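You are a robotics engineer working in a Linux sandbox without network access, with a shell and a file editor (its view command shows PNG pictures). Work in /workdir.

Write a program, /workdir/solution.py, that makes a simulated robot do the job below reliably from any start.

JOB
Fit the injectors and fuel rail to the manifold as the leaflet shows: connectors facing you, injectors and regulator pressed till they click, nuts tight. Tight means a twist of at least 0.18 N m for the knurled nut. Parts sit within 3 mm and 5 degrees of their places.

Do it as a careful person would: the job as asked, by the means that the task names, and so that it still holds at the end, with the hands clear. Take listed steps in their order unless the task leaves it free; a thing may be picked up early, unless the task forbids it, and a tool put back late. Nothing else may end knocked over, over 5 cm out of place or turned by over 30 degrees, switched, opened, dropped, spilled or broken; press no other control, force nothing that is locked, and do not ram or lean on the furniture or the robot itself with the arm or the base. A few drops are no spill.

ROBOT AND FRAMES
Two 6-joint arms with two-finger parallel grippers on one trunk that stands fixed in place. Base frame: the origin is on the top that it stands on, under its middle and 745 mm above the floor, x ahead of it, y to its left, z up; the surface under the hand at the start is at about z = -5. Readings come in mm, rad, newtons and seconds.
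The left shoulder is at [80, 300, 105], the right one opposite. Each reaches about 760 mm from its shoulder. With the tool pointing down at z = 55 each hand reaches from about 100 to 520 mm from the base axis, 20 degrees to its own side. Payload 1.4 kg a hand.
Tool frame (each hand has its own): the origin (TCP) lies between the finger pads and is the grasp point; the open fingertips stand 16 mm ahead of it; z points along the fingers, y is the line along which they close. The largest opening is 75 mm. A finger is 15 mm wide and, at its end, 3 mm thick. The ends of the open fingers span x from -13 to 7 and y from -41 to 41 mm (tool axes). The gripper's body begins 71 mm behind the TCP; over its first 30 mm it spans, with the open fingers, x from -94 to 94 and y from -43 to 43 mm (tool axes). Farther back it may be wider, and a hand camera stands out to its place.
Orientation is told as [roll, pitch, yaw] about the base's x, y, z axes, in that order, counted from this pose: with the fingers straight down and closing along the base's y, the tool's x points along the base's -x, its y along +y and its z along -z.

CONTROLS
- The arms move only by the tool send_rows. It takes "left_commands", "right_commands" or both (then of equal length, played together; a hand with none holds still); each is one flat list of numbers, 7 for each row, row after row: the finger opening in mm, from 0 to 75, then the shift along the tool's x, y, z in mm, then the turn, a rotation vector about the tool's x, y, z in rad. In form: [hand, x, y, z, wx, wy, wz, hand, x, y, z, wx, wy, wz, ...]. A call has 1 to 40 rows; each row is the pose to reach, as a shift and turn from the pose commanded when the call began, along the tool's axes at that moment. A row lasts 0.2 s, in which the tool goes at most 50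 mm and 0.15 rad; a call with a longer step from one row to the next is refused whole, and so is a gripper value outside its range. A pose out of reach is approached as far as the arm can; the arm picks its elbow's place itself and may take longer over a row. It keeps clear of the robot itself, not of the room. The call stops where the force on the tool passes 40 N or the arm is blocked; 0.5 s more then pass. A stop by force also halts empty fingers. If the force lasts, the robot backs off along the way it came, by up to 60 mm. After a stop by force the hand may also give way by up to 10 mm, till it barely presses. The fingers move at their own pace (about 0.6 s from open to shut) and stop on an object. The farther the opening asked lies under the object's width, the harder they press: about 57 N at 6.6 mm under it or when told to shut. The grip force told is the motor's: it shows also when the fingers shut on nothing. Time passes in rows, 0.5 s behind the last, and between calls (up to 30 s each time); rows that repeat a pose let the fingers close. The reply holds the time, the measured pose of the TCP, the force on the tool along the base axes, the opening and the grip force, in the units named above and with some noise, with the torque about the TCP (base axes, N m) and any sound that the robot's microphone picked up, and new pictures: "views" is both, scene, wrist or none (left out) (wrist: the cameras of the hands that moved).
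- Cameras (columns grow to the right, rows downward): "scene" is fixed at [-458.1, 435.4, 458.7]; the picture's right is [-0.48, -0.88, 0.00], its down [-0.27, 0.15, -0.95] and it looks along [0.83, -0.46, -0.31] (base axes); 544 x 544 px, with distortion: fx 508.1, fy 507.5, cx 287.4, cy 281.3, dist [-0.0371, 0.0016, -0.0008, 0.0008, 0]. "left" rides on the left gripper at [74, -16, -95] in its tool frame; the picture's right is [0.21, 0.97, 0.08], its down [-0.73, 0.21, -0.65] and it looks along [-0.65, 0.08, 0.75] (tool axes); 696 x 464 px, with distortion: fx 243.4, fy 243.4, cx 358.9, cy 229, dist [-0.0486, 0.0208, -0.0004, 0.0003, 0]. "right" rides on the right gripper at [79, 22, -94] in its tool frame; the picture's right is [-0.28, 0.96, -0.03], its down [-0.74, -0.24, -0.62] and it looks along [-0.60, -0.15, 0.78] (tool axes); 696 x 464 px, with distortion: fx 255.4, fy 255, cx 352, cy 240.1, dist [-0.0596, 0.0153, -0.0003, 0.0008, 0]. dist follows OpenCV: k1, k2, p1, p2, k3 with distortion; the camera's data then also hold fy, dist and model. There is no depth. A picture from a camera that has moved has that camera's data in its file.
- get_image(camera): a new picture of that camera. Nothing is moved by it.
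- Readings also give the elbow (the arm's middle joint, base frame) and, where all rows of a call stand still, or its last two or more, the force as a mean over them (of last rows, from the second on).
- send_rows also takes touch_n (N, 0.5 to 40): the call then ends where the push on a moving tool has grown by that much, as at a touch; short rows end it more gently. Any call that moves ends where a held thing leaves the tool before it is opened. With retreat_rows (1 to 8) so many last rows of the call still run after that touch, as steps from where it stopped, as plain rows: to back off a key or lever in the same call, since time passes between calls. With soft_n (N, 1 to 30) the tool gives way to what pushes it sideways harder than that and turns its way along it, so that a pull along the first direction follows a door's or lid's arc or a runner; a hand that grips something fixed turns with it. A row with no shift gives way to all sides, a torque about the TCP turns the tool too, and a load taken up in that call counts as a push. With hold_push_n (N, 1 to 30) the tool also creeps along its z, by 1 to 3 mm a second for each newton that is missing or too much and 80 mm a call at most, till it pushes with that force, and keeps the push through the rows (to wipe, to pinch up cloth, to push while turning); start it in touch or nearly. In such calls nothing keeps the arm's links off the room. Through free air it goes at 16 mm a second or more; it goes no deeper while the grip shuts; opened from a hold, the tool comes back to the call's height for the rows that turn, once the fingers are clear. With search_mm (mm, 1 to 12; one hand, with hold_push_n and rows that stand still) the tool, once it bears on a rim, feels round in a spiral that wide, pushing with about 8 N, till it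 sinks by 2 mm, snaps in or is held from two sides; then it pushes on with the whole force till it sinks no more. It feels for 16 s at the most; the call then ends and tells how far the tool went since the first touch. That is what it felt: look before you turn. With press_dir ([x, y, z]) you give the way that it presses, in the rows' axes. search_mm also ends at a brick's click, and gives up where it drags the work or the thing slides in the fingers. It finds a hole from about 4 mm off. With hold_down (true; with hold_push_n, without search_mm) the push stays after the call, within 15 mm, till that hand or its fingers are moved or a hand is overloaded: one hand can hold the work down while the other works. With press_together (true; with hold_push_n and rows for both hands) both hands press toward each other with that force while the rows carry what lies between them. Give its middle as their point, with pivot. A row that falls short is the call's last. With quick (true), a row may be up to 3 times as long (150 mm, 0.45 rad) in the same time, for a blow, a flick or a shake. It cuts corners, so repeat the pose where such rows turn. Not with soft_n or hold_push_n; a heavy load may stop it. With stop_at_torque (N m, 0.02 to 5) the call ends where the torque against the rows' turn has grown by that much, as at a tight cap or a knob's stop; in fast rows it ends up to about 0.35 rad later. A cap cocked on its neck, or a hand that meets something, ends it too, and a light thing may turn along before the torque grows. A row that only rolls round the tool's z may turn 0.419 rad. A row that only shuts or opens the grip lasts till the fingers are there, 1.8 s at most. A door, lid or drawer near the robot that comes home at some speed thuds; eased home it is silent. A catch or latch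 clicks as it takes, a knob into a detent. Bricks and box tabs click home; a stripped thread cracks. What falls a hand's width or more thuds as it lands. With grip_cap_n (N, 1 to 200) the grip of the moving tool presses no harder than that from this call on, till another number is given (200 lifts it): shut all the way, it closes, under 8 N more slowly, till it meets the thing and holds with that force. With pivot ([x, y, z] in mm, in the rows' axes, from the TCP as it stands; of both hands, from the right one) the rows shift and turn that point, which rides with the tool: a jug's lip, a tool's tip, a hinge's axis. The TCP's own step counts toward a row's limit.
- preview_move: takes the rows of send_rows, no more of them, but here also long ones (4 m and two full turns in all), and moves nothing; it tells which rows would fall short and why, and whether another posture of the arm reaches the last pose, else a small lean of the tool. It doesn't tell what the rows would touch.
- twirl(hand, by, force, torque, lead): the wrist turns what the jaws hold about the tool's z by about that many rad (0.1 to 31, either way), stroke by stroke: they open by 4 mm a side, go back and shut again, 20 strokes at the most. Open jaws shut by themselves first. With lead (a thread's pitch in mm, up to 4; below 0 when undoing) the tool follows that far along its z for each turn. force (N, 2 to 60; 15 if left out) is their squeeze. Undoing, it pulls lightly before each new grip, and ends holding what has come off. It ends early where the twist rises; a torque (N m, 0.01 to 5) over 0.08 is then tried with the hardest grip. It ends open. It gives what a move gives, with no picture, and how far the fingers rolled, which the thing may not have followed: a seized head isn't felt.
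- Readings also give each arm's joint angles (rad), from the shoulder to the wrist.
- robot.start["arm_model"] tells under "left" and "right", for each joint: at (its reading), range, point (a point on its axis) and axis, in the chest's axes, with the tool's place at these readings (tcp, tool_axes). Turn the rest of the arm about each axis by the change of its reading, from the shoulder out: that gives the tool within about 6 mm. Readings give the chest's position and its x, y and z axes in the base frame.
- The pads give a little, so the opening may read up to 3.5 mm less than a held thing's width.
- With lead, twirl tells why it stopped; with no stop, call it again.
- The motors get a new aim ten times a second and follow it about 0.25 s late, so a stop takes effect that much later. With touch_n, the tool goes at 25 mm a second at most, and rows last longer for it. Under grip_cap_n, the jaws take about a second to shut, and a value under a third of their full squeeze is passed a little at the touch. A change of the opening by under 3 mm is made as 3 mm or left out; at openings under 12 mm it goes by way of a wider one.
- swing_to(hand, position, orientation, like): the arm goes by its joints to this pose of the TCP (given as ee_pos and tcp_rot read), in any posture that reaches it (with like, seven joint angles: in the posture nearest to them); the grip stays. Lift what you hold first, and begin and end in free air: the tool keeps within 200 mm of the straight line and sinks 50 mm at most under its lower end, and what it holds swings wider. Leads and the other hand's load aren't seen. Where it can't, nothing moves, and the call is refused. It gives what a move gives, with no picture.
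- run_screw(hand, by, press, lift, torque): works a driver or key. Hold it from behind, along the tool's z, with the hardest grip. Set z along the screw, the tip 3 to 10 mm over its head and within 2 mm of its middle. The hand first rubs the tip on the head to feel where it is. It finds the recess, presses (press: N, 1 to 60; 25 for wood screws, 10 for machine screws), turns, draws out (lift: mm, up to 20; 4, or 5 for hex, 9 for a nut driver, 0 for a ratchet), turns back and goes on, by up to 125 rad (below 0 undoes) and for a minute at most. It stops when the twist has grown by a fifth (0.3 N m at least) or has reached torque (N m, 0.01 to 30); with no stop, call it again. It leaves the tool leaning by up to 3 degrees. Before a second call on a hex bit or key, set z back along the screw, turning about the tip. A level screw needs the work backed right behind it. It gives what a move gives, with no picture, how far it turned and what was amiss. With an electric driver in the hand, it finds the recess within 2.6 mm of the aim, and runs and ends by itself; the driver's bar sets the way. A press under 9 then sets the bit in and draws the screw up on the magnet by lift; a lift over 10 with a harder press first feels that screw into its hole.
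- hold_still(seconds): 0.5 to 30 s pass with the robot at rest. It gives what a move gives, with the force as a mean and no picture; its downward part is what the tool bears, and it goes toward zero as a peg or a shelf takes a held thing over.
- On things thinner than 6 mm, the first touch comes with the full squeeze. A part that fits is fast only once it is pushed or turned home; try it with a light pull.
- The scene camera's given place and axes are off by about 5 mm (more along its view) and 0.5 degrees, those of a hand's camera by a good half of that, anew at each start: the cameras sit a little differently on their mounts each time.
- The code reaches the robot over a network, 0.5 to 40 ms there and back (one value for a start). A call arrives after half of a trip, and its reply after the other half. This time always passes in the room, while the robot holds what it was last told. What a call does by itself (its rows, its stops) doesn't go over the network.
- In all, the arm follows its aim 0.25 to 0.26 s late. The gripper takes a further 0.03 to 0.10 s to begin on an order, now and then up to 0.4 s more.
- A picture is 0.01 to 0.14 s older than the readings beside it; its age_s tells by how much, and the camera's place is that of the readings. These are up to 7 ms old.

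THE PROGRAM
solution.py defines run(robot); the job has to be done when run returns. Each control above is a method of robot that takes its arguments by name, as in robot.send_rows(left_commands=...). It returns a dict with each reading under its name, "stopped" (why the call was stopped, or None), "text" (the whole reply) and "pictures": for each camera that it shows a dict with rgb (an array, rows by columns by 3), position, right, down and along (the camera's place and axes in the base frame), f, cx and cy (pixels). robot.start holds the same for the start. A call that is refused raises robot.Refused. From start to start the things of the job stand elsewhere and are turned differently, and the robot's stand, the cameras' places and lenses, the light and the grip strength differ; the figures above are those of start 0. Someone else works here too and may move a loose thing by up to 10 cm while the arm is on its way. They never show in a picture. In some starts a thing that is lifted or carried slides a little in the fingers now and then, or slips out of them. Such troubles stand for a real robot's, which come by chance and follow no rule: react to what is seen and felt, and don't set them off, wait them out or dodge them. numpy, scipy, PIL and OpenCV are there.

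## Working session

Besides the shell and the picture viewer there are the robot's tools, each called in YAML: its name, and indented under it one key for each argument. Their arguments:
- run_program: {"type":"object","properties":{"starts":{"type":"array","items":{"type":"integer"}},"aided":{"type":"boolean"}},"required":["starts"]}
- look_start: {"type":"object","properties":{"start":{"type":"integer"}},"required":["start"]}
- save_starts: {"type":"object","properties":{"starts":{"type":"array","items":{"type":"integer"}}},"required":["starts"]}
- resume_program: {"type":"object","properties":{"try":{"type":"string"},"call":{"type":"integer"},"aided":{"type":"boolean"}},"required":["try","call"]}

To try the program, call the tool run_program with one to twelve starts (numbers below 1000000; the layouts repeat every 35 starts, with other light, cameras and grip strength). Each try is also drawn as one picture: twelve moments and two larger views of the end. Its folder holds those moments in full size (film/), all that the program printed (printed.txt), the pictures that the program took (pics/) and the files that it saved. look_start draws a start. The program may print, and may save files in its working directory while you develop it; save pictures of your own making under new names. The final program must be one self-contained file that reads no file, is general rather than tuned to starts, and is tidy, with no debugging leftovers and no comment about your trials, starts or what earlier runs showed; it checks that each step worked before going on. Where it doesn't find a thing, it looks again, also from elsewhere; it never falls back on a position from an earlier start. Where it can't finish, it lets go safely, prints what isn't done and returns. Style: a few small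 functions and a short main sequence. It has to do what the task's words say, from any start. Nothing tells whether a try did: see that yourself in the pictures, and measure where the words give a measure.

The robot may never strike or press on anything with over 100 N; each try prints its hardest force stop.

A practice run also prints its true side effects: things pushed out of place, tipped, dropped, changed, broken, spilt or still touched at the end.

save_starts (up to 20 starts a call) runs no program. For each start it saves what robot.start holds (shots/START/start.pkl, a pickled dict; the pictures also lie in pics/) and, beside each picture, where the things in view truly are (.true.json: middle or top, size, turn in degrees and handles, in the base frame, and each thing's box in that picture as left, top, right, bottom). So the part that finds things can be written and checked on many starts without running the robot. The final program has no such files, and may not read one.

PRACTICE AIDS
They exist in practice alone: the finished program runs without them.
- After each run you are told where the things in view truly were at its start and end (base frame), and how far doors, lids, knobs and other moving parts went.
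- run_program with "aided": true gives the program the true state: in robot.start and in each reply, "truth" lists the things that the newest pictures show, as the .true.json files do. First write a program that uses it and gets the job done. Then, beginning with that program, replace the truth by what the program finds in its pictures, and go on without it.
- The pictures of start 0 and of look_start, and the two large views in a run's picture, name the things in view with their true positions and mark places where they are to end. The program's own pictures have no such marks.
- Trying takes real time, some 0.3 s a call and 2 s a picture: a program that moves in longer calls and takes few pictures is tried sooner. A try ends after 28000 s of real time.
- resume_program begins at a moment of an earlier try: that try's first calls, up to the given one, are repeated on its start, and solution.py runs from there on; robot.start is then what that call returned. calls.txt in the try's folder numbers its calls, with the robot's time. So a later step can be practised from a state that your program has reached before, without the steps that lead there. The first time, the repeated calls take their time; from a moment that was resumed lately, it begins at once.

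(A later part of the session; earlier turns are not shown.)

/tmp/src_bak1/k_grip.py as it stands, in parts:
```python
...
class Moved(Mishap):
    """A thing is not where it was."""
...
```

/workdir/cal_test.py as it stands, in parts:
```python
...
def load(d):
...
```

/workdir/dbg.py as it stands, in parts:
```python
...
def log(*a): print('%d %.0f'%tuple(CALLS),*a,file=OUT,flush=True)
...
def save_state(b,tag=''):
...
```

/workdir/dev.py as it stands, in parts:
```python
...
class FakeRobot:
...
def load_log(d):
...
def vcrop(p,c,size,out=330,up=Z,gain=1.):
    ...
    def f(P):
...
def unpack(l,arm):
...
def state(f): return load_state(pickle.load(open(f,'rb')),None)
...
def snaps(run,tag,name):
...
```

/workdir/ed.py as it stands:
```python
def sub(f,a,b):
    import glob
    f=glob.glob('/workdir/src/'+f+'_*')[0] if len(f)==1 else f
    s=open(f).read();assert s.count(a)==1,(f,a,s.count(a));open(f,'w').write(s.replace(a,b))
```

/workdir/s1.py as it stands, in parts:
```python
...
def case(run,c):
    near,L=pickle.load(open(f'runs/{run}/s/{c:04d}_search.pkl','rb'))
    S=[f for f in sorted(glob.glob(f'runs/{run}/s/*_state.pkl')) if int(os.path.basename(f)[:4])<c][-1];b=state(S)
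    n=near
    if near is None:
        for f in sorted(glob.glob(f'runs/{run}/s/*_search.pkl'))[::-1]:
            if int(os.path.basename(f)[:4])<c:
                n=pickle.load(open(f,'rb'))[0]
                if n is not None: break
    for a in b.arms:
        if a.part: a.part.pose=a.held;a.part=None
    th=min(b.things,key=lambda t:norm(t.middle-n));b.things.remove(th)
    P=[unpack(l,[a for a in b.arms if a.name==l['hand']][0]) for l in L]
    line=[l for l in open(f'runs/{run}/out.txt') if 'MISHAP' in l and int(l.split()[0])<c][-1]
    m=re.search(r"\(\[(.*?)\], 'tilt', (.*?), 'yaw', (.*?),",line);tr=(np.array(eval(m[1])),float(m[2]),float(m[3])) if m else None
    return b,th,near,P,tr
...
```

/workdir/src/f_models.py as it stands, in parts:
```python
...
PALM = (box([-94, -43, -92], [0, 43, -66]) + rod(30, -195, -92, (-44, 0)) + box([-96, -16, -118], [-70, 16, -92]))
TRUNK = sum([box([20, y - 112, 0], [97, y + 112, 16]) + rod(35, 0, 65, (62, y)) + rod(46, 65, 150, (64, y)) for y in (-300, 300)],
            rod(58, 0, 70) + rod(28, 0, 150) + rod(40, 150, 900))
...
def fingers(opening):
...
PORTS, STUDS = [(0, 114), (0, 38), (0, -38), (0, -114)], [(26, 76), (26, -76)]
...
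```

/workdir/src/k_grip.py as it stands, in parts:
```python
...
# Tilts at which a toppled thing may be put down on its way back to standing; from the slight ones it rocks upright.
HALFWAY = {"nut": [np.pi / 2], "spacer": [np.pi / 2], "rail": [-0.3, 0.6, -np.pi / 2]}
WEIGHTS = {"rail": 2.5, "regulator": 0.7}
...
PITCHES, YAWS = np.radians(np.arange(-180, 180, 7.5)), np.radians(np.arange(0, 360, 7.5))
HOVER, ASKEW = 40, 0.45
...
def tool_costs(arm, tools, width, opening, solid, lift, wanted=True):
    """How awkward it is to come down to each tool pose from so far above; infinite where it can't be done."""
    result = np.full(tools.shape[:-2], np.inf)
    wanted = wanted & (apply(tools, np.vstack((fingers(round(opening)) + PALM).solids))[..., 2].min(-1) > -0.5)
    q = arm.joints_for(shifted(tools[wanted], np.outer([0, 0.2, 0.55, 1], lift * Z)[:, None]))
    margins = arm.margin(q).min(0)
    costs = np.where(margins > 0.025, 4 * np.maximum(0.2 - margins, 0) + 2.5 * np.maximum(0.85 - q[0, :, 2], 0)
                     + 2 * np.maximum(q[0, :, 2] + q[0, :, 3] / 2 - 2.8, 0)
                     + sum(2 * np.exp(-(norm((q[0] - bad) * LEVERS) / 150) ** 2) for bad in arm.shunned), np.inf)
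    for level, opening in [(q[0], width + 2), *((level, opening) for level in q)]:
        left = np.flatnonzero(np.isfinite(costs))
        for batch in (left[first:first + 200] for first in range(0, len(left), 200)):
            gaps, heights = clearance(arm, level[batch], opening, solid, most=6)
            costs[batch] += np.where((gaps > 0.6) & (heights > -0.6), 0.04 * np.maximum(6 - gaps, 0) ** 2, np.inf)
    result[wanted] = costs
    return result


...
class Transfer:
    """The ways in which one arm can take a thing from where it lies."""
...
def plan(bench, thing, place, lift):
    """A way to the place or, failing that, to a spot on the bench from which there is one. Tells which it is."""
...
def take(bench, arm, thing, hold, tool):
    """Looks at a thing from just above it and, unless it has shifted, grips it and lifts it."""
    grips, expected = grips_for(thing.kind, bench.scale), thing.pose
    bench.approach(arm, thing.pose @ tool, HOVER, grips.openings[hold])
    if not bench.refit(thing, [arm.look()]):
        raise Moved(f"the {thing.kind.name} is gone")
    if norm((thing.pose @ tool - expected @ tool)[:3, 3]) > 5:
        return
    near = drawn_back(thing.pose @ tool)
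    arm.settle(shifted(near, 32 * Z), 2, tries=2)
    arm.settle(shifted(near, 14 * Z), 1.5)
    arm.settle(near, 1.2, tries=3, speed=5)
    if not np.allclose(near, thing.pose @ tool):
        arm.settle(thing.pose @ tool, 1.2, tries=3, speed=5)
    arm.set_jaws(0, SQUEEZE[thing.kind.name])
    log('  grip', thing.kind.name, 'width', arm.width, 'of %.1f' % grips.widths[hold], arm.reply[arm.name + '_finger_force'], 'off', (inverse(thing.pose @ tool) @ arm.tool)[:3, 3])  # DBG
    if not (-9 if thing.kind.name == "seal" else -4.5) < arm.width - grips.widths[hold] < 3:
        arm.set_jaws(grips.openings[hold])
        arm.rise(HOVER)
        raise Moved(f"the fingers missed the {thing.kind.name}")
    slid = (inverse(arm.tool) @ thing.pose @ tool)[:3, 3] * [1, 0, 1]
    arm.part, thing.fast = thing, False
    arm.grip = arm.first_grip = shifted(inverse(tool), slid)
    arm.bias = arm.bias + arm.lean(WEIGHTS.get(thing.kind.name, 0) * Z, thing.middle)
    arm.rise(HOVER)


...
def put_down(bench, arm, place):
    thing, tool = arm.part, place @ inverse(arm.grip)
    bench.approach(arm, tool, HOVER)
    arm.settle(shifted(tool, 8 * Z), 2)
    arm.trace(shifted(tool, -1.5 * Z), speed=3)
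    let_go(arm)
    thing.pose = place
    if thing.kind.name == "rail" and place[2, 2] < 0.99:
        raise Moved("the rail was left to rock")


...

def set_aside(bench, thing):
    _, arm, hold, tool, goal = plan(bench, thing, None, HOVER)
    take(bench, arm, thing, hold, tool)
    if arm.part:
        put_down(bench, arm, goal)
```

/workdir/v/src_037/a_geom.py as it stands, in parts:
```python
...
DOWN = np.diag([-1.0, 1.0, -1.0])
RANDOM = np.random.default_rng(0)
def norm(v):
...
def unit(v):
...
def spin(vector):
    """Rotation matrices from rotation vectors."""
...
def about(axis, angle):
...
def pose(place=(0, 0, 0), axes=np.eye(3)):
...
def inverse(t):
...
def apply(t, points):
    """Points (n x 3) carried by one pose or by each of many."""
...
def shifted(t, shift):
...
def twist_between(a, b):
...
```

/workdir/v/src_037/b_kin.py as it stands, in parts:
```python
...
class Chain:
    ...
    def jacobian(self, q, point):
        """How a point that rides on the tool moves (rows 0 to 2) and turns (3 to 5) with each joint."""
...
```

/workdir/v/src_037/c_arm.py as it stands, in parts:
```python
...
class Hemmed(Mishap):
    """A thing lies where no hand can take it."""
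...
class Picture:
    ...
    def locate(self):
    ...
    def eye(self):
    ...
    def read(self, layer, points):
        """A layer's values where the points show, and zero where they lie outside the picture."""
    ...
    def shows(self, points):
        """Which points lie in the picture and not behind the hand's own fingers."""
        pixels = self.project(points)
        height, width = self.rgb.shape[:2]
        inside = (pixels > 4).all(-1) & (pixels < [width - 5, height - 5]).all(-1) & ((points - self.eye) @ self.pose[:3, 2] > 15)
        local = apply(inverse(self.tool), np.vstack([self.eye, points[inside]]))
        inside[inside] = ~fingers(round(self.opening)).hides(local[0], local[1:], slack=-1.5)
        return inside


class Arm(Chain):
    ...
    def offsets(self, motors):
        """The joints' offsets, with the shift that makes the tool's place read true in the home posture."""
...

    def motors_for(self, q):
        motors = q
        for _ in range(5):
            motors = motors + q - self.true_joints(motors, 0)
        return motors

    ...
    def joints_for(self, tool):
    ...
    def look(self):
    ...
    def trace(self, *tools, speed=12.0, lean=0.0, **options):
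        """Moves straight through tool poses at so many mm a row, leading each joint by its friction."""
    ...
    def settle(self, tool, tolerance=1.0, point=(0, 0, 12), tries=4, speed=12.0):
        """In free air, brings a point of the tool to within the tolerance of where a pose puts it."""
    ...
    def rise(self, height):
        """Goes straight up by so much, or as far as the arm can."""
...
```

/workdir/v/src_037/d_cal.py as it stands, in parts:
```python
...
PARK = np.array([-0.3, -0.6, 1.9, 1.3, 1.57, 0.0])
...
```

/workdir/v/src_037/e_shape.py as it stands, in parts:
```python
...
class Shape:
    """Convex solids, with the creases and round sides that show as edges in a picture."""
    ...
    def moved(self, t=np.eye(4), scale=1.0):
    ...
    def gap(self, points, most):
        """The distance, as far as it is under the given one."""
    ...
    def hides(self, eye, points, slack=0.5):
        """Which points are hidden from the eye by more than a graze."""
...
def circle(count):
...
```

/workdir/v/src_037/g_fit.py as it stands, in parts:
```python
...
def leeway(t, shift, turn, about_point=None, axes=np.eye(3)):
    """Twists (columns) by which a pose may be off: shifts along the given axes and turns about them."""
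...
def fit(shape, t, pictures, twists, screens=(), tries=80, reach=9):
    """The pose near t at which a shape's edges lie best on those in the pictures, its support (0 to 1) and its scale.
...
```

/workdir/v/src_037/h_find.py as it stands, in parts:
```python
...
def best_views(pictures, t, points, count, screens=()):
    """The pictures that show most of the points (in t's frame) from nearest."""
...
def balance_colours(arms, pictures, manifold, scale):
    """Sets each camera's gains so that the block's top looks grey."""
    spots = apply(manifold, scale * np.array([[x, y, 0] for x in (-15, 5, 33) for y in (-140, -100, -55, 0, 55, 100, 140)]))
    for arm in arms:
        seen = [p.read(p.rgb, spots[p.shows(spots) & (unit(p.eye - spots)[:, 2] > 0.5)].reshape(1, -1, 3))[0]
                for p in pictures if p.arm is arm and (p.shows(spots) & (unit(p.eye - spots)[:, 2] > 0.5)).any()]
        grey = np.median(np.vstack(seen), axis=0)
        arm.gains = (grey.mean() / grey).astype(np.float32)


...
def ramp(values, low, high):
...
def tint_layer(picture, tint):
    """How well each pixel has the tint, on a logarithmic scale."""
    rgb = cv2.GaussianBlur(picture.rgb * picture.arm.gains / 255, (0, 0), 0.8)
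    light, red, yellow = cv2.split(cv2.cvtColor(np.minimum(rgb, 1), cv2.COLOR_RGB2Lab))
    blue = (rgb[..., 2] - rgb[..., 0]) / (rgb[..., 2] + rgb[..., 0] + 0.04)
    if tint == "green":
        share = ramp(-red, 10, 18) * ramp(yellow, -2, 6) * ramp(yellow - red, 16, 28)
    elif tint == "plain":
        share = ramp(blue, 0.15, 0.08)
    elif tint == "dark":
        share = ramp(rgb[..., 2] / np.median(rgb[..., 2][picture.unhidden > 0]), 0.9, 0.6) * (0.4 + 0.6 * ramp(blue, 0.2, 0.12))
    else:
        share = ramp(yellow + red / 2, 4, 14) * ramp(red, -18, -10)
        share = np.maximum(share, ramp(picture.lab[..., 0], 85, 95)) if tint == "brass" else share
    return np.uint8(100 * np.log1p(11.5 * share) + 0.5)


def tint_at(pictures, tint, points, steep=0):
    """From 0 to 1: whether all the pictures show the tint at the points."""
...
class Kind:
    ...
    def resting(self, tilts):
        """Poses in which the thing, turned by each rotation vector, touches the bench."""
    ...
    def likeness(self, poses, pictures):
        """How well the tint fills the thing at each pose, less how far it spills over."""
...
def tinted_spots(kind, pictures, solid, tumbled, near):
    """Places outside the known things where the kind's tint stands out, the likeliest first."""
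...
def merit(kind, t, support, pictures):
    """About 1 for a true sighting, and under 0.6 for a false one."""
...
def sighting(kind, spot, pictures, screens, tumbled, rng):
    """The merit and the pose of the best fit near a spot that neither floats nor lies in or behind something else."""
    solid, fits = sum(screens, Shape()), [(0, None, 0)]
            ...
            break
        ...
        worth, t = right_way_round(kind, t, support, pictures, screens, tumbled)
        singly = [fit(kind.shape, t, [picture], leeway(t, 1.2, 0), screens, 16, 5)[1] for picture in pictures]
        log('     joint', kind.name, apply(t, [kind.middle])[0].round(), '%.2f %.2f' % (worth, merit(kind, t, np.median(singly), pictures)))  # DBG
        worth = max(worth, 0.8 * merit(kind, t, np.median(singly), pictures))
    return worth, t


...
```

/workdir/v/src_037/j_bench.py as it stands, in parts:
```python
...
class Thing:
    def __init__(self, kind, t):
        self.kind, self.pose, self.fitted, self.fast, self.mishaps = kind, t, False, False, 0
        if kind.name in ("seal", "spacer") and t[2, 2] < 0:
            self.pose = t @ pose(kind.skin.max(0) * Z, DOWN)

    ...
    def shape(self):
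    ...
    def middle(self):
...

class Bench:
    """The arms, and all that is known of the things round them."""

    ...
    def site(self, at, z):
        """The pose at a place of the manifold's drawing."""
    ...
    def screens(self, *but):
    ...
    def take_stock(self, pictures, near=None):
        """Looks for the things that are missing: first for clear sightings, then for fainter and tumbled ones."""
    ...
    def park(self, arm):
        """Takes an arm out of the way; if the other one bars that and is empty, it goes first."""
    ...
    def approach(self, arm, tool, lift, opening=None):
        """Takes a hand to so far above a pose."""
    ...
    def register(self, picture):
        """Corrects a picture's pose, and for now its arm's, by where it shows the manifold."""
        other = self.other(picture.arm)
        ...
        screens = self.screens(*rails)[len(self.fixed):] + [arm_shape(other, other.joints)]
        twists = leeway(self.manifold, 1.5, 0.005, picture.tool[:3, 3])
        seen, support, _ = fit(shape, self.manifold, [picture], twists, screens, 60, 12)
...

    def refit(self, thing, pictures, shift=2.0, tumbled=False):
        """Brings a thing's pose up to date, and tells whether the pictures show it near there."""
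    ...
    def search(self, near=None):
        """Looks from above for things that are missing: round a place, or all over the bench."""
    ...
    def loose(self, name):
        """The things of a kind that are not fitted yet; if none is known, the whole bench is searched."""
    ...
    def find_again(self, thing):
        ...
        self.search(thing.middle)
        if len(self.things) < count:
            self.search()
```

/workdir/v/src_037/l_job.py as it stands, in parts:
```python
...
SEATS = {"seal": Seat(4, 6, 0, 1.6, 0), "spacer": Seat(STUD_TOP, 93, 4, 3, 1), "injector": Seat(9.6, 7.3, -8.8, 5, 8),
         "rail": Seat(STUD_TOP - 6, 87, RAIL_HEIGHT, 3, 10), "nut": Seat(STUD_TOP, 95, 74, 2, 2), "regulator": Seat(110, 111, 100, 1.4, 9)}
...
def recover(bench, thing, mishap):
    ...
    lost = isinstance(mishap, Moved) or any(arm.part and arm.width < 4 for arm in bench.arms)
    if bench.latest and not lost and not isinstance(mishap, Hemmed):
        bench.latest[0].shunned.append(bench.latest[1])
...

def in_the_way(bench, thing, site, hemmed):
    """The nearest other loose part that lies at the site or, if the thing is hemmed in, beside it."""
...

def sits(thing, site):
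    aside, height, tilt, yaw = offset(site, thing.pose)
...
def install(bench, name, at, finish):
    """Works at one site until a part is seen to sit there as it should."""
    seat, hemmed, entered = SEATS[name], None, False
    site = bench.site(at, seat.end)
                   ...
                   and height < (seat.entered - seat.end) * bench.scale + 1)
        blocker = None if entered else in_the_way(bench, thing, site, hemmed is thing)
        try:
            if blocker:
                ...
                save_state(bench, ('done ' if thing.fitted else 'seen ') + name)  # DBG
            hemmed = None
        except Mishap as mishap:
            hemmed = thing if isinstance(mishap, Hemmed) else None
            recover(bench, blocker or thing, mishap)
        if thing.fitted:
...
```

```bash
cd /workdir; cat > e.py <<'E'
from ed import sub
sub('c','''    def motors_for(self, q):''','''    def doubt(self, motors):
        """How many mm the tool may be off where the arm is stretched so far that this shift falls short."""
        return norm((self.jacobian(motors, Z) @ (self.offsets(motors) - self.errors[:6])[..., None])[..., 0] - self.zeroing) / 2

    def motors_for(self, q):''')
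sub('j','''        self.kind, self.pose, self.fitted, self.fast, self.mishaps = kind, t, False, False, 0
''','''        self.kind, self.pose, self.mishaps = kind, t, 0
        self.fitted = self.fast = self.hemmed = False
''')
sub('j','''class Bench:
''','''def align(picture, shape, t, screens, swing):
    """Corrects a picture's pose, and for now its arm's, by where it shows a shape whose pose is known."""
    arm, doubt = picture.arm, picture.arm.doubt(picture.motors)
    twists = leeway(t, 1.5 + doubt, swing, picture.tool[:3, 3])
    seen, support, _ = fit(shape, t, [picture], twists, screens, 60 + int(60 * doubt), 12 + 3 * doubt)
    log('    register', arm.name, '%.2f' % support, twist_between(picture.tool, t @ inverse(seen) @ picture.tool) * [1, 1, 1, 1e3, 1e3, 1e3], 'doubt %.1f' % doubt)  # DBG
    if support > 0.25:
        arm.trim = t @ inverse(seen) @ arm.trim
        picture.locate()
    return picture


class Bench:
''')
s=open('src/j_bench.py').read();a=s.index('        twists = leeway(self.manifold, 1.5');b=s.index('    def refit')
open('src/j_bench.py','w').write(s[:a]+'        return align(picture, shape, self.manifold, screens, 0.005)\n\n'+s[b:])
sub('j','''"""Corrects a picture's pose, and for now its arm's, by where it shows the manifold."""''','''"""Aligns a picture by the manifold."""''')
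sub('j','''        if len(self.things) < count:
            self.search()
''','''        if len(self.things) < count:
            self.search()
        for found in self.things[count - 1:]:
            if found.kind is thing.kind and norm(found.middle - thing.middle) < 10:
                found.mishaps, found.fast, found.hemmed = thing.mishaps, thing.fast, thing.hemmed
''')
sub('k','''HALFWAY = {"nut"''','''HALFWAY = {"seal": [0.75], "nut"''')
sub('k','''    if thing.kind.name == "rail" and place[2, 2] < 0.99:
        raise Moved("the rail was left to rock")''','''    if thing.kind.name in ("seal", "rail") and place[2, 2] < 0.99:
        raise Moved(f"the {thing.kind.name} was left to rock")''')
sub('k','''                     + 2 * np.maximum(q[0, :, 2] + q[0, :, 3] / 2 - 2.8, 0)
''','''                     + 2 * np.maximum(q[0, :, 2] + q[0, :, 3] / 2 - 2.8, 0)
                     + 3 * ramp(TRUNK.gap((tools[wanted] @ arm.mount)[:, :3, 3], 62), 62, 38)
''')
sub('k','''    if not bench.refit(thing, [arm.look()]):
''','''    picture = arm.look()
    if arm.doubt(arm.motors) > 1:
        align(picture, thing.kind.shape, thing.pose, bench.screens(thing), 0)
    if not bench.refit(thing, [picture]):
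''')
s=open('src/k_grip.py').read();a=s.index('def set_aside')
open('src/k_grip.py','w').write(s[:a]+'''def plan_shove(bench, arm, thing):
    """The best stroke by which the shut fingers push a thing toward open ground: its cost, the arm, and the first and last pose."""
    count, skin, ways, solid = 20000, apply(thing.pose, thing.kind.shape.skin(7)), circle(36), bench.solid(arm, thing)
    room = sum(bench.screens(thing), Shape()).gap(skin + np.multiply.outer([0, 15, 30, 45, 60], ways)[:, :, None], 40).min(-1)
    costs = np.where(room.min(0) > min(room[0, 0], 5) - 1, norm(thing.middle + 60 * ways - 250 * X) / 30 - room[-1] / 15, np.inf)
    k, behind, share = RANDOM.choice(np.argsort(costs)[:12], count), RANDOM.uniform(8, 45, count), RANDOM.uniform(0.1, 0.7, count)
    tips = thing.middle * [1, 1, 0] + np.outer(np.quantile(skin[:, 2], share), Z) - behind[:, None] * ways[k]
    firsts = pose(tips, spin(RANDOM.normal(size=(count, 3)) * [0.6, 0.6, 0]) @ about(Z, RANDOM.choice(YAWS, count)) @ DOWN) @ pose(-16 * Z)
    costs = costs[k] + behind / 15 + share + tool_costs(arm, firsts, 0, 2, solid + thing.shape, HOVER)
    for length in 25, 50, 70:
        lasts = shifted(firsts, length * ways[k])
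        costs += tool_costs(arm, lasts, 0, 2, solid, 20, np.isfinite(costs)) / 3
    return costs.min(), arm, firsts[costs.argmin()], lasts[costs.argmin()]


def shove(bench, thing):
    for arm in bench.arms:
        bench.park(arm)
    cost, arm, first, last = min((plan_shove(bench, arm, thing) for arm in bench.arms), key=lambda way: way[0])
    if np.isinf(cost):
        raise Hemmed(f"no hand can get at the {thing.kind.name}")
    log('shove', thing.kind.name, arm.name, '%.2f' % cost, first[:3, 3], last[:3, 3], first[:3, 2])  # DBG
    bench.approach(arm, first, HOVER, 1)
    arm.settle(shifted(first, 14 * Z), 1.5)
    arm.settle(first, 1.5, tries=2, speed=5)
    arm.trace(last, speed=2.5)
    arm.rise(HOVER)
    thing.pose = shifted(thing.pose, (last - first)[:3, 3] / 2)
    raise Moved(f"the {thing.kind.name} was pushed along")


def set_aside(bench, thing):
    """Puts a thing where there is room round it; if no hand can take it, it is pushed."""
    try:
        _, arm, hold, tool, goal = plan(bench, thing, None, HOVER)
    except Hemmed:
        return shove(bench, thing)
    take(bench, arm, thing, hold, tool)
    if arm.part:
        put_down(bench, arm, goal)
''')
sub('l','''    if bench.latest and not lost and not isinstance(mishap, Hemmed):''','''    if bench.latest and not isinstance(mishap, Hemmed):''')
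s=open('src/l_job.py').read();a=s.index('def in_the_way');b=s.index('def sits')
open('src/l_job.py','w').write(s[:a]+'''def in_the_way(bench, thing, site):
    """The nearest other loose part at the site. For a thing that is hemmed in: the nearest beside it, or else itself."""
    room = thing.shape if thing.hemmed else thing.kind.shape.moved(site)
    gaps = {other: room.gap(apply(other.pose, other.kind.skin), 60).min() + 25 * other.mishaps * thing.hemmed
            for other in bench.things if other is not thing and not other.fitted and other.kind.name in SEATS}
    return min((other for other in gaps if gaps[other] < (45 if thing.hemmed else 15)), key=gaps.get, default=thing if thing.hemmed else None)


'''+s[b:])
sub('l','seat, hemmed, entered = SEATS[name], None, False','seat, entered = SEATS[name], False')
sub('l','''        blocker = None if entered else in_the_way(bench, thing, site, hemmed is thing)
''','''        blocker, thing.hemmed = None if entered else in_the_way(bench, thing, site), False
''')
sub('l','''            hemmed = None
''','')
sub('l','''            hemmed = thing if isinstance(mishap, Hemmed) else None
''','''            thing.hemmed = isinstance(mishap, Hemmed) or (isinstance(mishap, Moved) and thing.mishaps > 1)
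''')
E
PYTHONPATH=. python3 e.py; cat > k6.py <<'E'
from dev import *
b=state('runs/037_start14/s/0286_state.pkl');th=b.loose('seal')[0];site=b.site(PORTS[3],0);print(plan(b,th,site,22)[4][2,2])
import s1
b,th,near,P,tr=s1.case('037_start20',1609);b.take_stock(P,near);th=b.loose('regulator')[0];print(th.middle)
for a in b.arms: a.aim=a.motors=PARK.copy()
try: plan(b,th,None,40)
except Mishap as m: print(m)
for a in b.arms:
    t0=time.time();c,_,f,l=plan_shove(b,a,th);print(a.name,c,f[:3,3],l[:3,3],f[:3,2],a.joints_for(f),time.time()-t0)
for c,b,kind,t,P in snaps('037_start17','refit','seal'):
    if len(P)>1 or t[0,3]<500 or c>960: continue
    th=min(b.things,key=lambda x:norm(x.middle-t[:3,3]));th.pose=pose([616,219.5,0]);P[0].arm.trim=np.eye(4);align(P[0],kind.shape,th.pose,b.screens(th),0);b.refit(th,P)
E
python3 k6.py | grep -v stock | cut -c1-150; grep stock runs/037_start17/out.txt | sed -n '2p;4p' | grep -o 'seal[^]]*' | tr '\n' ' '
```

```text
286 0 plan seal [ 369.11 -360.92    8.58] relay 4.68 right hold 0 pitch -68 [169.51  -0.02   6.48]
0.7316888688738207
1579 0      joint regulator [ 116. -276.   22.] 0.56 0.55
1579 0      joint regulator [ 116. -275.   21.] 0.88 0.96
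[ 115.91 -275.25   20.65]
no hand can take the regulator
left inf [ 112.99 -289.25   27.16] [ 176.44 -259.67   27.16] [-0.77  0.43 -0.47] [ 1.32   nan   nan   nan  0.87 -0.48] 1.3116989135742188
right inf [ 112.07 -266.73   34.62] [ 175.51 -296.32   34.62] [-0.62 -0.13 -0.77] [ 0.56  0.06  2.44  1.32  1.34 -1.1 ] 2.4442803859710693
269 0     register left 0.66 [ -4.63 -12.61  -7.15   0.     0.     0.  ] doubt 5.7
269 0     refit seal 0.67 1.12 [ 0.18  0.12 -0.08  0.47 -0.24  0.04]
398 0     register left 0.69 [ -2.71 -11.76  -5.67   0.     0.     0.  ] doubt 6.1
398 0     refit seal 0.71 1.10 [-0.02 -0.11  0.16 -0.9   0.28  0.02]
427 0     register left 0.67 [-5.32 -7.21 -3.74  0.    0.    0.  ] doubt 3.9
427 0     refit seal 0.67 1.11 [ 0.05  0.01 -0.01  0.15 -0.17  0.01]
456 0     register left 0.79 [ -2.82 -11.21  -5.76   0.     0.     0.  ] doubt 5.7
456 0     refit seal 0.82 1.34 [ 0.   -0.05  0.14 -0.48  0.05  0.01]
585 0     register left 0.65 [-5.33 -9.31 -5.24  0.    0.    0.  ] doubt 4.9
585 0     refit seal 0.66 1.07 [ 0.03  0.05  0.01  0.23 -0.22  0.01]
614 0     register left 0.25 [-8.05 -9.77  4.89  0.    0.    0.  ] doubt 6.0
614 0     refit seal 0.04 0.00 [ 0.4  -1.9   0.55  0.05 -0.02  0.12]
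643 0     register left 0.79 [ -2.89 -10.9   -5.42   0.     0.     0.  ] doubt 5.7
643 0     refit seal 0.78 1.29 [-0.05 -0.05  0.14 -0.51  0.29  0.01]
672 0     register left 0.22 [-9.57 -8.68  6.32  0.    0.    0.  ] doubt 6.0
672 0     refit seal 0.05 -0.00 [ 0.4  -1.29  0.32 -0.03 -0.03  0.08]
801 0     register left 0.65 [-4.6  -9.65 -4.95  0.    0.    0.  ] doubt 4.4
801 0     refit seal 0.66 1.10 [ 0.15  0.1  -0.09  0.47 -0.02  0.03]
930 0     register left 0.71 [ -2.95 -10.82  -4.97   0.     0.     0.  ] doubt 5.6
930 0     refit seal 0.74 1.21 [-0.05 -0.1   0.1  -0.83  0.3   0.01]
930 0     register left 0.68 [-2.28 -5.66 -3.47  0.    0.    0.  ] doubt 2.4
930 0     refit seal 0.67 1.11 [ 0.3   0.29 -0.19  0.35  0.02  0.01]
seal[616. 219.   3. seal[275. 264.   4. seal[356. 121.   5. seal[371. -98.  46. seal[384. -25.  46. seal[615. 219.   5. 
```

```bash
cd /workdir; cat > k8.py <<'E'
from dev import *
run='037_start17';b=state(f'runs/{run}/s/0263_state.pkl');ims=[];c=np.array([500,-109,5.])
for k in sorted(glob.glob(f'runs/{run}/s/*_search.pkl'))[:3:2]:
    near,L=pickle.load(open(k,'rb'));P=[unpack(l,[a for a in b.arms if a.name==l['hand']][0]) for l in L];print(k,near,len(P))
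    V=best_views(P,pose(c),8*circle(4),6,b.screens());print([p.eye.round() for p in V]);V+=best_views(P,pose(c),8*circle(4),6)
    for p in V[:6]: ims.append(vcrop(p,c,130,240,up=Z+.01*X)[0])
cv2.imwrite('v/a.png',np.vstack([np.hstack(ims[:6]),np.hstack(ims[6:12])]));print(b.fixed[1].solids[0].round(),b.fixed[1].gap(c[None],99),b.fixed[0].gap(c[None],99))
E
python3 k8.py
```

```text
runs/037_start17/s/0170_search.pkl None 32
[array([424., -85., 237.]), array([ 531., -211.,  264.]), array([ 455., -243.,  267.]), array([535., -77., 266.]), array([532., 247., 217.]), array([410., 192., 228.])]
runs/037_start17/s/0392_search.pkl None 32
[array([448., -71., 218.]), array([ 384., -118.,  281.]), array([518., -38., 220.]), array([ 548., -363.,  245.]), array([528., 216., 228.]), array([ 435., -493.,  210.])]
[[ 505. -357.    0.]
 [ 723. -396.    1.]
 [ 674. -388.  296.]
 [ 719. -396.  296.]
 [ 560.   85.    1.]
 [ 778.   46.    2.]
 [ 729.   54.  297.]
 [ 774.   46.  297.]] [33.21] [15.18]
```

View /workdir/v/a.png

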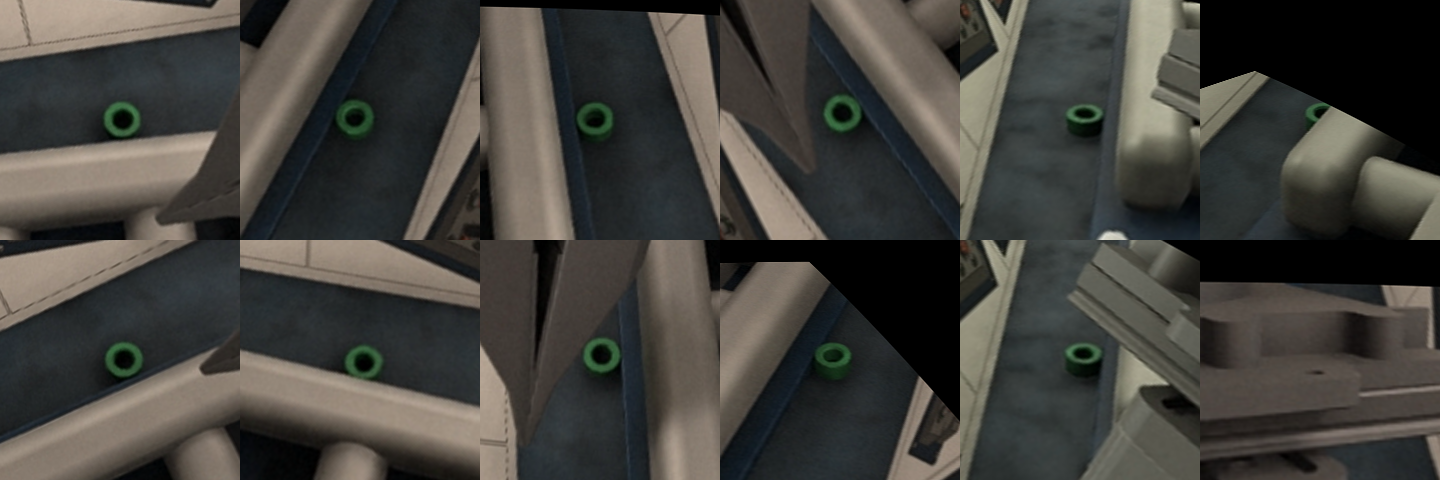

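```bash
cd /workdir; cat > k8.py <<'E'
from dev import *
run='037_start17';b=state(f'runs/{run}/s/0263_state.pkl');ims=[];c=np.array([501,-109,5.]);kind=b.kinds['seal']
for k in sorted(glob.glob(f'runs/{run}/s/*_search.pkl'))[:3:2]:
    near,L=pickle.load(open(k,'rb'));P=[unpack(l,[a for a in b.arms if a.name==l['hand']][0]) for l in L]
    V=best_views(P,pose(c),12*circle(4),7,b.screens());t=pose(c*[1,1,0]);t,s,_=fit(kind.shape,t,V,kind.leeway(t,2,False),b.screens());print(t[:3,3],s)
    print([round(kind.likeness(t[None],[p])[0].item(),2) for p in V],kind.likeness(t[None],V),kind.likeness(t[None],P))
    print([(round(kind.likeness(t[None],[p])[0].item(),2),int(b.fixed[0].hides(p.eye,c[None])[0])) for p in P if p.shows(c[None])[0]])
    print(tint_at(P,'green',apply(t,kind.inside)[None],2).mean(),tinted_spots(kind,P,sum(b.screens(),Shape()),False,None)[:3])
    for p in V[:3]: print(cv2.cvtColor(p.read(p.rgb,apply(t,kind.inside[:6])[None])*p.arm.gains/255,cv2.COLOR_RGB2Lab)[0].round().tolist(),np.median(p.rgb))
E
python3 k8.py; cat src/e_shape.py | sed -n 1,85p
```

```text
[ 497.53 -109.63    0.01] 0.48630279820239497
[0.3, 0.41, 0.33, 0.34, 0.1, 0.03, 0.0] [0.24] [0.11]
[(0.0, 1), (0.03, 0), (0.1, 0), (0.0, 1), (0.0, 1), (0.0, 1), (0.3, 0), (0.34, 0), (0.0, 1), (0.33, 0), (0.41, 0), (0.0, 0)]
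0.22694282 [array([280., 260.,   5.]), array([356., 116.,   5.]), array([ 500., -116.,    5.])]
[[6.0, -8.0, 6.0], [12.0, -12.0, 7.0], [38.0, -21.0, 11.0], [3.0, -5.0, 3.0], [38.0, -22.0, 11.0], [38.0, -22.0, 11.0]] 81.0
[[28.0, -20.0, 11.0], [29.0, -21.0, 12.0], [20.0, -15.0, 8.0], [25.0, -18.0, 9.0], [16.0, -16.0, 10.0], [15.0, -15.0, 9.0]] 74.0
[[23.0, -18.0, 10.0], [28.0, -19.0, 10.0], [29.0, -19.0, 10.0], [25.0, -20.0, 11.0], [10.0, -11.0, 6.0], [12.0, -12.0, 7.0]] 77.0
[ 497.08 -110.37   -0.32] 0.38305115812326024
[0.36, 0.32, 0.48, 0.02, 0.0, -0.03, 0.0] [0.15] [0.09]
[(0.0, 1), (0.0, 1), (0.02, 0), (0.0, 1), (0.0, 1), (0.0, 1), (0.0, 1), (0.36, 0), (-0.03, 1), (0.32, 0), (0.48, 0), (0.0, 1), (0.0, 0), (0.0, 0)]
0.18540207 [array([ 500., -104.,    5.])]
[[5.0, -7.0, 4.0], [14.0, -13.0, 6.0], [33.0, -20.0, 11.0], [3.0, -5.0, 4.0], [33.0, -20.0, 10.0], [35.0, -21.0, 11.0]] 75.0
[[10.0, -12.0, 8.0], [36.0, -11.0, 7.0], [30.0, -18.0, 9.0], [9.0, -13.0, 8.0], [32.0, -18.0, 9.0], [33.0, -19.0, 10.0]] 83.0
[[17.0, -17.0, 10.0], [29.0, -20.0, 11.0], [30.0, -21.0, 11.0], [36.0, -25.0, 14.0], [13.0, -14.0, 8.0], [12.0, -14.0, 8.0]] 82.0


# ---------------------------------------------------------------- shapes

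class Shape:
    """Convex solids, with the creases and round sides that show as edges in a picture."""

    def __init__(self, solids=(), creases=(), sides=(), faces=None):
        self.solids = list(solids)                      # the corners of each
        self.faces = faces or [np.unique(ConvexHull(corners).equations.round(5), axis=0) for corners in self.solids]
        self.creases = np.reshape(creases, (-1, 6))     # point, direction
        self.sides = np.reshape(sides, (-1, 9))         # point on the axis, axis, radius, slope, left or right

    def __add__(self, other):
        return Shape(self.solids + other.solids, np.vstack([self.creases, other.creases]),
                     np.vstack([self.sides, other.sides]), self.faces + other.faces)

    def moved(self, t=np.eye(4), scale=1.0):
        def carried(rows):
            return np.c_[apply(t, rows[:, :3] * scale), rows[:, 3:6] @ t[:3, :3].T]
        return Shape([apply(t, corners * scale) for corners in self.solids], carried(self.creases),
                     np.c_[carried(self.sides), self.sides[:, 6:] * [scale, 1, 1]],
                     [face * [1, 1, 1, scale] @ inverse(t) for face in self.faces])

    def distance(self, points):
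        """How far points lie outside the shape (negative inside)."""
        return np.min([(points @ face[:, :3].T + face[:, 3]).max(-1) for face in self.faces], axis=0)

    def bounds(self):
        return np.array([[corners.min(0), corners.max(0)] for corners in self.solids]).reshape(-1, 2, 3)

    def gap(self, points, most):
        """The distance, as far as it is under the given one."""
        flat = points.reshape(-1, 3)
        gaps = np.full(len(flat), float(most))
        if len(flat):
            for k in np.flatnonzero(((self.bounds[:, 0] - most < flat.max(0)) & (self.bounds[:, 1] + most > flat.min(0))).all(1)):
                near = np.arange(len(flat))
                for axis, (low, high) in enumerate(self.bounds[k].T):
                    near = near[abs(flat[near, axis] - (low + high) / 2) < (high - low) / 2 + most]
                for some in np.array_split(near, 1 + len(near) // 50000):
                    gaps[some] = np.minimum(gaps[some], (flat[some] @ self.faces[k][:, :3].T + self.faces[k][:, 3]).max(-1))
        return gaps.reshape(points.shape[:-1])

    def hides(self, eye, points, slack=0.5):
        """Which points are hidden from the eye by more than a graze."""
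        hidden = np.zeros(len(points), bool)
        for face in self.faces:
            start, rate = face[:, :3] @ eye + face[:, 3] + slack, (points - eye) @ face[:, :3].T
            crossing = -start / np.where(abs(rate) < 1e-9, 1e-9, rate)
            hidden |= np.where(rate < 0, crossing, 0).max(1) < np.where(rate >= 0, crossing, 1).min(1, initial=1)
        return hidden

    def edges(self, eye):
        """Points and directions of all edges, hidden or not, as seen from the eye."""
        centre, axis, (radius, slope, hand) = self.sides[:, :3], self.sides[:, 3:6], self.sides[:, 6:].T
        along = ((eye - centre) * axis).sum(1)
        across = eye - centre - along[:, None] * axis
        cosine = np.clip((radius + slope * along) / np.maximum(norm(across), 1e-6), -1, 1)[:, None]
        out = cosine * unit(across) + hand[:, None] * np.sqrt(1 - cosine ** 2) * np.cross(axis, unit(across))
        points = np.where(abs(cosine) < 1, centre + radius[:, None] * out, centre)
        return np.vstack([self.creases[:, :3], points]), np.vstack([self.creases[:, 3:], axis + slope[:, None] * out])

    @functools.lru_cache(maxsize=None)
    def skin(self, spacing):
        """Points on the surface, about so far apart."""
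        points = []
        for corners in self.solids:
            for triangle in corners[ConvexHull(corners).simplices]:
                counts = (2 * norm(triangle[[1, 2, 0]] - triangle[[2, 0, 1]]) / spacing).astype(int) + 3
                tip, a, b = triangle[np.argsort(counts)]
                points.append(np.linspace(tip, np.linspace(a, b, counts.min()), counts.max()).reshape(-1, 3))
        points = np.vstack(self.solids + points)
        points = points[self.distance(points) > -0.5]
        return points[np.unique(np.round(points / spacing), axis=0, return_index=True)[1]]


def circle(count):
    angle = (np.arange(count) + 0.5) * 2 * np.pi / count
    return np.c_[np.cos(angle), np.sin(angle), np.zeros(count)]


def ring(radius, z, at=(0, 0)):
    """A circular crease."""
```

```bash
cd /workdir; cat d4.py; cat > k8.py <<'E'
from dev import *
for d in sorted(glob.glob('runs/03[2-7]_start*')):
    if not os.path.exists(d+'/log.pkl'): continue
    try: st,arms,P,kw=load_log(d);b=state(sorted(glob.glob(d+'/s/*_state.pkl'))[0])
    except Exception: continue
    spots=apply(b.manifold,b.scale*np.array([[x,y,0] for x in(-15,5,33) for y in(-140,-100,-55,0,55,100,140)]));o=[]
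    for arm in arms.values():
        seen=[p.read(p.rgb,spots[m].reshape(1,-1,3))[0] for p in P if p.arm is arm and (m:=p.shows(spots)&(unit(p.eye-spots)[:,2]>.5)).any()]
        o.append(int(np.median(np.vstack(seen))))
    print(d[14:],o,end=' ')
E
python3 k8.py
```

```text
from dev import *
from t1 import truth
import dev
def bench_from(src):
    if src.startswith('sv'):
        s=int(src[2:]);arms,P,M,sc,kw=setup(s);b=fake_bench(s)
    else:
        s=int(src.split('start')[1]);st,arms,P,kw=load_log('runs/'+src);b=state(sorted(glob.glob(f'runs/{src}/s/*_state.pkl'))[0])
    b.things=[];return s,b,P
if __name__=='__main__':
  for src in sys.argv[1:]:
    s,b,P=bench_from(src);L=[];dev.log=lambda *a:L.append(a);t0=time.time();b.take_stock(P);dt=time.time()-t0
    W,_=to_truth(b,s%35);T=truth(s%35);out=[]
    for th in b.things:
        c=apply(W@th.pose,[(th.kind.skin.min(0)+th.kind.skin.max(0))/2])[0];n=dict(injector='orange',rail='fuel',regulator='pressure').get(th.kind.name,th.kind.name)
        d=min([norm(t['centre']-c) for t in T if n in t['name']],default=999)
        if d>7: out.append(f'{th.kind.name}{c.round()} off {d:.0f}')
    miss=[k.name for k in b.kinds.values() if sum(t.kind is k for t in b.things)<k.count]
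    print(src,'%.0fs'%dt,'missing',miss,out,'low',[f'{a[1]}{a[2]} {a[3]}' for a in L if a[0]!='stock' and float(a[3][:4])<.85],flush=True)
0 [160, 158] 1 [128, 141] 2 [126, 128] 5 [166, 127] 0 [158, 158] 1 [128, 141] 2 [125, 127] 5 [166, 126] 6 [138, 124] 7 [139, 152] 8 [133, 178] 1 [128, 141] 10 [159, 166] 12 [139, 124] 13 [121, 120] 2 [126, 128] 14 [176, 162] 18 [121, 117] 9 [202, 186] 11 [158, 118] 14 [175, 162] 15 [122, 118] 16 [149, 151] 17 [150, 127] 19 [142, 149] 20 [119, 121] 21 [148, 113] 22 [163, 127] 3 [179, 152] 
```

```bash
cd /workdir; cat > e.py <<'E'
from ed import sub
sub('h','''so that the block's top looks grey."""''','''so that the block's top looks a middle grey."""''')
sub('h','''        grey = np.median(np.vstack(seen), axis=0)
        arm.gains = (grey.mean() / grey).astype(np.float32)''','''        arm.gains = np.float32(155 / np.median(np.vstack(seen), axis=0))''')
sub('h','''        share = ramp(-red, 10, 18) * ramp(yellow, -2, 6) * ramp(yellow - red, 16, 28)''','''        share = ramp((rgb[..., 1] - rgb[..., ::2].max(-1)) / (rgb[..., 1] + 0.12), 0.07, 0.16)''')
sub('h','''        singly = [fit(kind.shape, t, [picture], leeway(t, 1.2, 0), screens, 16, 5)[1] for picture in pictures]
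        log('     joint', kind.name, apply(t, [kind.middle])[0].round(), '%.2f %.2f' % (worth, merit(kind, t, np.median(singly), pictures)))  # DBG
        worth = max(worth, 0.8 * merit(kind, t, np.median(singly), pictures))
''','''        singly = [merit(kind, *fit(kind.shape, t, [p], leeway(t, 1.2, 0), screens, 16, 5)[:2], [p]) for p in pictures]
        log('     joint', kind.name, apply(t, [kind.middle])[0].round(), '%.2f %.2f' % (worth, np.median(singly)))  # DBG
        worth = max(worth, 0.8 * np.median(singly))
''')
sub('c','''not behind the hand's own fingers."""''','''not behind its own hand."""''')
sub('c','''~fingers(round(self.opening)).hides(''','''~(fingers(round(self.opening)) + PALM).hides(''')
E
PYTHONPATH=. python3 e.py
cat >> dev.py <<'E'
def regain(b,run):
    for d in [f'runs/{run}']+sorted(glob.glob('runs/03*_'+run.split('_')[1]))[::-1]:
        if os.path.exists(d+'/log.pkl'):
            st,arms,P,kw=load_log(d)
            if len(P)<20: continue
            balance_colours(arms.values(),P,b.manifold,b.scale)
            for a in b.arms: a.gains=arms[a.name].gains
            return P
E
sed -i "s#b=state(sorted(glob.glob(f'runs/{src}/s/\*_state.pkl'))\[0\])#&;P=regain(b,src)#" d4.py; sed -i 's/;b=state(S)$/;b=state(S);regain(b,run)/' s1.py
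cat > k8.py <<'E'
from dev import *
run='037_start17'
for k in sorted(glob.glob(f'runs/{run}/s/*_search.pkl'))[:3:2]:
    b=state(f'runs/{run}/s/0263_state.pkl');regain(b,run);b.things+=[Thing(b.kinds['seal'],pose([275,264,0]))]*0
    near,L=pickle.load(open(k,'rb'));P=[unpack(l,[a for a in b.arms if a.name==l['hand']][0]) for l in L]
    if '0170' in k: b.things=[t for t in b.things if not t.fitted]
    b.take_stock(P)
E
python3 k8.py | grep joint
(python3 d4.py 033_start{0,1,2,5,6,7,8} 034_start{10,12,13} sv4 035_start9 > /tmp/d4a.txt 2>&1 &  python3 d4.py 035_start18 037_start{3,11,14,15,16,17,19,20,21,22} > /tmp/d4b.txt 2>&1; wait); cut -c1-250 /tmp/d4a.txt /tmp/d4b.txt
```

```text
263 0      joint seal [356. 122.   5.] 0.87 1.13
263 0      joint seal [275. 264.   5.] 0.99 1.16
263 0      joint seal [ 498. -109.    5.] 0.87 1.06
263 0      joint seal [ 497. -111.    4.] 0.71 0.91
263 0      joint seal [ 499. -111.    3.] 0.52 0.46
263 0      joint seal [ 497. -110.    4.] 0.72 0.95
Still running in the background as job /tmp/bash_jobs.1000/ebe714b7a346 (pid 15830).
```

```bash
cut -c1-260 /tmp/d4a.txt /tmp/d4b.txt | sed -E "s/'//g; s/ +/ /g"
```

```text
033_start0 42s missing [] [] low []
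033_start1 33s missing [] [nut[ 180. -106. 4.] off 307] low []
033_start2 164s missing [injector] [regulator stand[ 338. -491. 8.] off 999] low []
033_start5 37s missing [] [injector[213. 253. 3.] off 140] low []
033_start6 86s missing [] [] low []
033_start7 88s missing [] [] low []
033_start8 146s missing [] [injector[198. 188. 10.] off 203, injector[202. 341. 9.] off 285] low [regulator[ 594. -353. 23.] 0.78 0.95, regulator[ 595. -354. 22.] 0.76 0.98, regulator[ 595. -354. 23.] 0.77 0.97, regulator[ 594. -353. 23.]
034_start10 84s missing [] [] low []
034_start12 38s missing [] [nut[130. -58. -1.] off 499] low []
034_start13 30s missing [] [] low []
sv4 35s missing [] [seal[202. 238. -4.] off 207, nut[300. 122. -2.] off 604] low []
035_start9 28s missing [] [nut[220. 100. 3.] off 581] low []
035_start18 37s missing [] [] low [seal[250. 426. 5.] 0.83 0.96, spacer[ 204. -295. 31.] 0.84 1.13]
037_start3 34s missing [] [regulator stand[ 259. -216. 4.] off 999, regulator[171. -42. 14.] off 999] low []
037_start11 35s missing [] [] low []
037_start14 30s missing [] [] low []
037_start15 72s missing [] [seal[254. 134. -4.] off 112] low [seal[565. 259. 4.] 0.61 0.60]
037_start16 38s missing [] [seal[304. 223. 3.] off 108] low []
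037_start17 33s missing [] [regulator stand[ 175. -335. 6.] off 999, injector[98. 68. 6.] off 178, nut[ 115. -458. 3.] off 202] low []
037_start19 31s missing [] [] low []
037_start20 130s missing [nut] [regulator[ 183. -176. 12.] off 999, nut[ 103. -163. 1.] off 536] low [nut[ 101. -163. 10.] 0.84 0.85, nut[456. 239. 10.] 0.56 0.66, nut[456. 239. 10.] 0.56 0.67, nut[456. 239. 10.] 0.57 0.64]
037_start21 43s missing [] [spacer[110. -19. 23.] off 346] low []
037_start22 67s missing [] [seal[ 44. -115. -3.] off 448, injector[247. 75. 2.] off 124, nut[ 96. -423. -0.] off 512] low []
```

```bash
cd /workdir; cat > z6.py <<'E'
from dev import *
import dev
L=[];dev.log=lambda *a:L.append(a)
if sys.argv[1]=='0':
    b=state('runs/037_start17/s/0263_state.pkl');th=Thing(b.kinds['seal'],pose([498,-110,0]));b.things.append(th)
    try: plan(b,th,b.site(PORTS[2],0),22);print(*L[-1])
    except Mishap as m: print(m)
rng=np.random.default_rng(int(sys.argv[1]));R=[]
for run in sys.argv[2:]:
    b=state(sorted(glob.glob(f'runs/{run}/s/*_state.pkl'))[0])
    for a in b.arms: a.aim=a.motors=PARK.copy()
    b.things=[t for t in b.things if t.kind.name.endswith('stand')]
    for i in range(25):
        kind=b.kinds[rng.choice(['seal','injector','nut','spacer','regulator'])];solid=sum(b.screens(),Shape());sk=kind.shape.skin(7)
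        rest=kind.resting([[np.pi/2,0,0]])[0] if kind.name=='spacer' else kind.rests[0]
        while 1:
            t=pose(rng.uniform([150,-400,0],[480,400,0]),about(Z,rng.uniform(0,7)))@rest;w=circle(99)[rng.integers(99)]
            g=solid.gap(apply(t,sk)+np.arange(150)[:,None,None]*w,5).min(1)
            if g[0]>2 and g.min()<0: t=shifted(t,w*(np.argmax(g<0)-1));break
        th=Thing(kind,t);b.things.append(th);what=np.argmin([s.gap(apply(t,sk),5).min() for s in b.screens(th)])
        ok=min(Transfer(b,a,th,t,True).taking.min() for a in b.arms)
        if np.isinf(ok):
            r=min((plan_shove(b,a,th) for a in b.arms),key=lambda r:r[0]);print(run,kind.name,th.middle.round(),['man','leaf','wall','trunk','stand','stand'][what],'shove %.1f'%r[0],(r[3]-r[2])[:2,3].round(),flush=True)
        R.append(np.isfinite(ok));b.things.pop()
print(len(R),np.mean(R))
E
(python3 z6.py 0 037_start{17,3} > /tmp/a.txt 2>&1 & python3 z6.py 1 037_start{20,21} > /tmp/b.txt 2>&1; wait); cat /tmp/a.txt /tmp/b.txt | cut -c1-150
```

```text
no hand can take the seal
037_start17 regulator [419. 454.  20.] wall shove inf [ 40. -57.]
037_start17 regulator [308. 475.  20.] wall shove inf [-18. -68.]
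037_start17 seal [340. -83.   5.] man shove inf [-49.  49.]
037_start17 spacer [121. 332.   9.] trunk shove inf [ 63. -30.]
037_start17 seal [ 349. -291.    5.] man shove inf [ -6. -70.]
037_start3 regulator [389. 234.  19.] stand shove 9.4 [-40. -57.]
037_start3 seal [480. 130.   4.] man shove inf [-40. -57.]
037_start3 nut [ 110. -266.    9.] trunk shove inf [63. 30.]
50 0.84
037_start20 nut [111. 370.  10.] trunk shove inf [68. 18.]
037_start20 seal [273. 411.   5.] wall shove inf [  6. -70.]
037_start21 injector [402. 298.   9.] stand shove inf [-57. -40.]
037_start21 seal [ 106. -332.    4.] trunk shove 15.1 [ 6. 70.]
037_start21 regulator [115. 340.  18.] trunk shove 13.6 [ 30. -63.]
50 0.9
```

```bash
cd /workdir; cat > k8.py <<'E'
from dev import *
b=state('runs/037_start17/s/0263_state.pkl');th=Thing(b.kinds['seal'],pose([498,-110,0]));b.things.append(th)
for a in b.arms: a.aim=a.motors=PARK.copy()
os.chdir('/tmp/dev');save_state(b)
print(apply(inverse(b.manifold),[th.middle])/b.scale)
for a in b.arms:
    c,_,f,l=plan_shove(b,a,th);print(a.name,c,f[:3,3],l[:3,3],f[:3,2],a.joints_for(f))
E
python3 k8.py; python3 z3.py /tmp/dev/s/0263_state.pkl 498,-110
```

```text
263 0 == state  cpu 1 real 0
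[[129.8   49.05 -38.29]]
left inf [ 498.77 -143.7    13.1 ] [480.66 -76.09  13.1 ] [ 0.43  0.37 -0.82] [ 0.99   nan   nan   nan  2.15 -0.95]
right 12.077700161718488 [ 488.58 -144.54   25.28] [506.7  -76.92  25.28] [ 0.05  0.12 -0.99] [0.21 0.7  1.34 1.05 1.47 1.66]
seal [ 498.22 -109.69    4.56]
left 272
  -12.8 2 [-37.5 285. ] [0.59 0.34] own 60 [('man', -13), ('leaf', 10)] [ 0.67  1.06  0.75  0.79  1.18 -0.52]
  -13.3 2 [-37.5 292.5] [0.7  0.52] own 60 [('man', -13), ('leaf', 10)] [ 0.69  1.01  0.86  0.69  1.26 -0.39]
  -13.6 1 [-45. 270.] [0.6  0.38] own 60 [('man', -14), ('leaf', 10)] [ 0.61  1.08  0.76  0.78  0.94 -0.77]
  -13.7 2 [-37.5 300. ] [0.77 0.61] own 60 [('man', -14), ('leaf', 10)] [ 0.7   0.97  0.93  0.62  1.35 -0.26]
  -13.8 2 [-37.5 345. ] [0.65 0.44] own 60 [('man', -14), ('seal', -6)] [0.81 1.03 0.81 0.74 1.88 0.47]
right 1125
  0.6 2 [-15.   0.] [0.57 0.41] own 60 [('man', 1), ('leaf', 10)] [0.41 0.82 1.11 1.   1.67 0.4 ]
  -0.4 1 [-15.   0.] [0.58 0.42] own 60 [('man', 0), ('leaf', 10)] [0.41 0.82 1.12 0.99 1.67 0.4 ]
  -0.9 0 [-15.   0.] [0.58 0.42] own 60 [('man', -1), ('leaf', 10)] [0.41 0.82 1.12 0.99 1.67 0.4 ]
  -1.0 3 [-15.   0.] [0.59 0.43] own 60 [('man', -1), ('leaf', 10)] [0.41 0.82 1.12 0.98 1.67 0.4 ]
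  -1.0 2 [-7.5  0. ] [0.31 0.12] own 60 [('leaf', -1), ('man', 1)] [0.39 1.   0.78 1.27 1.62 0.39]
```

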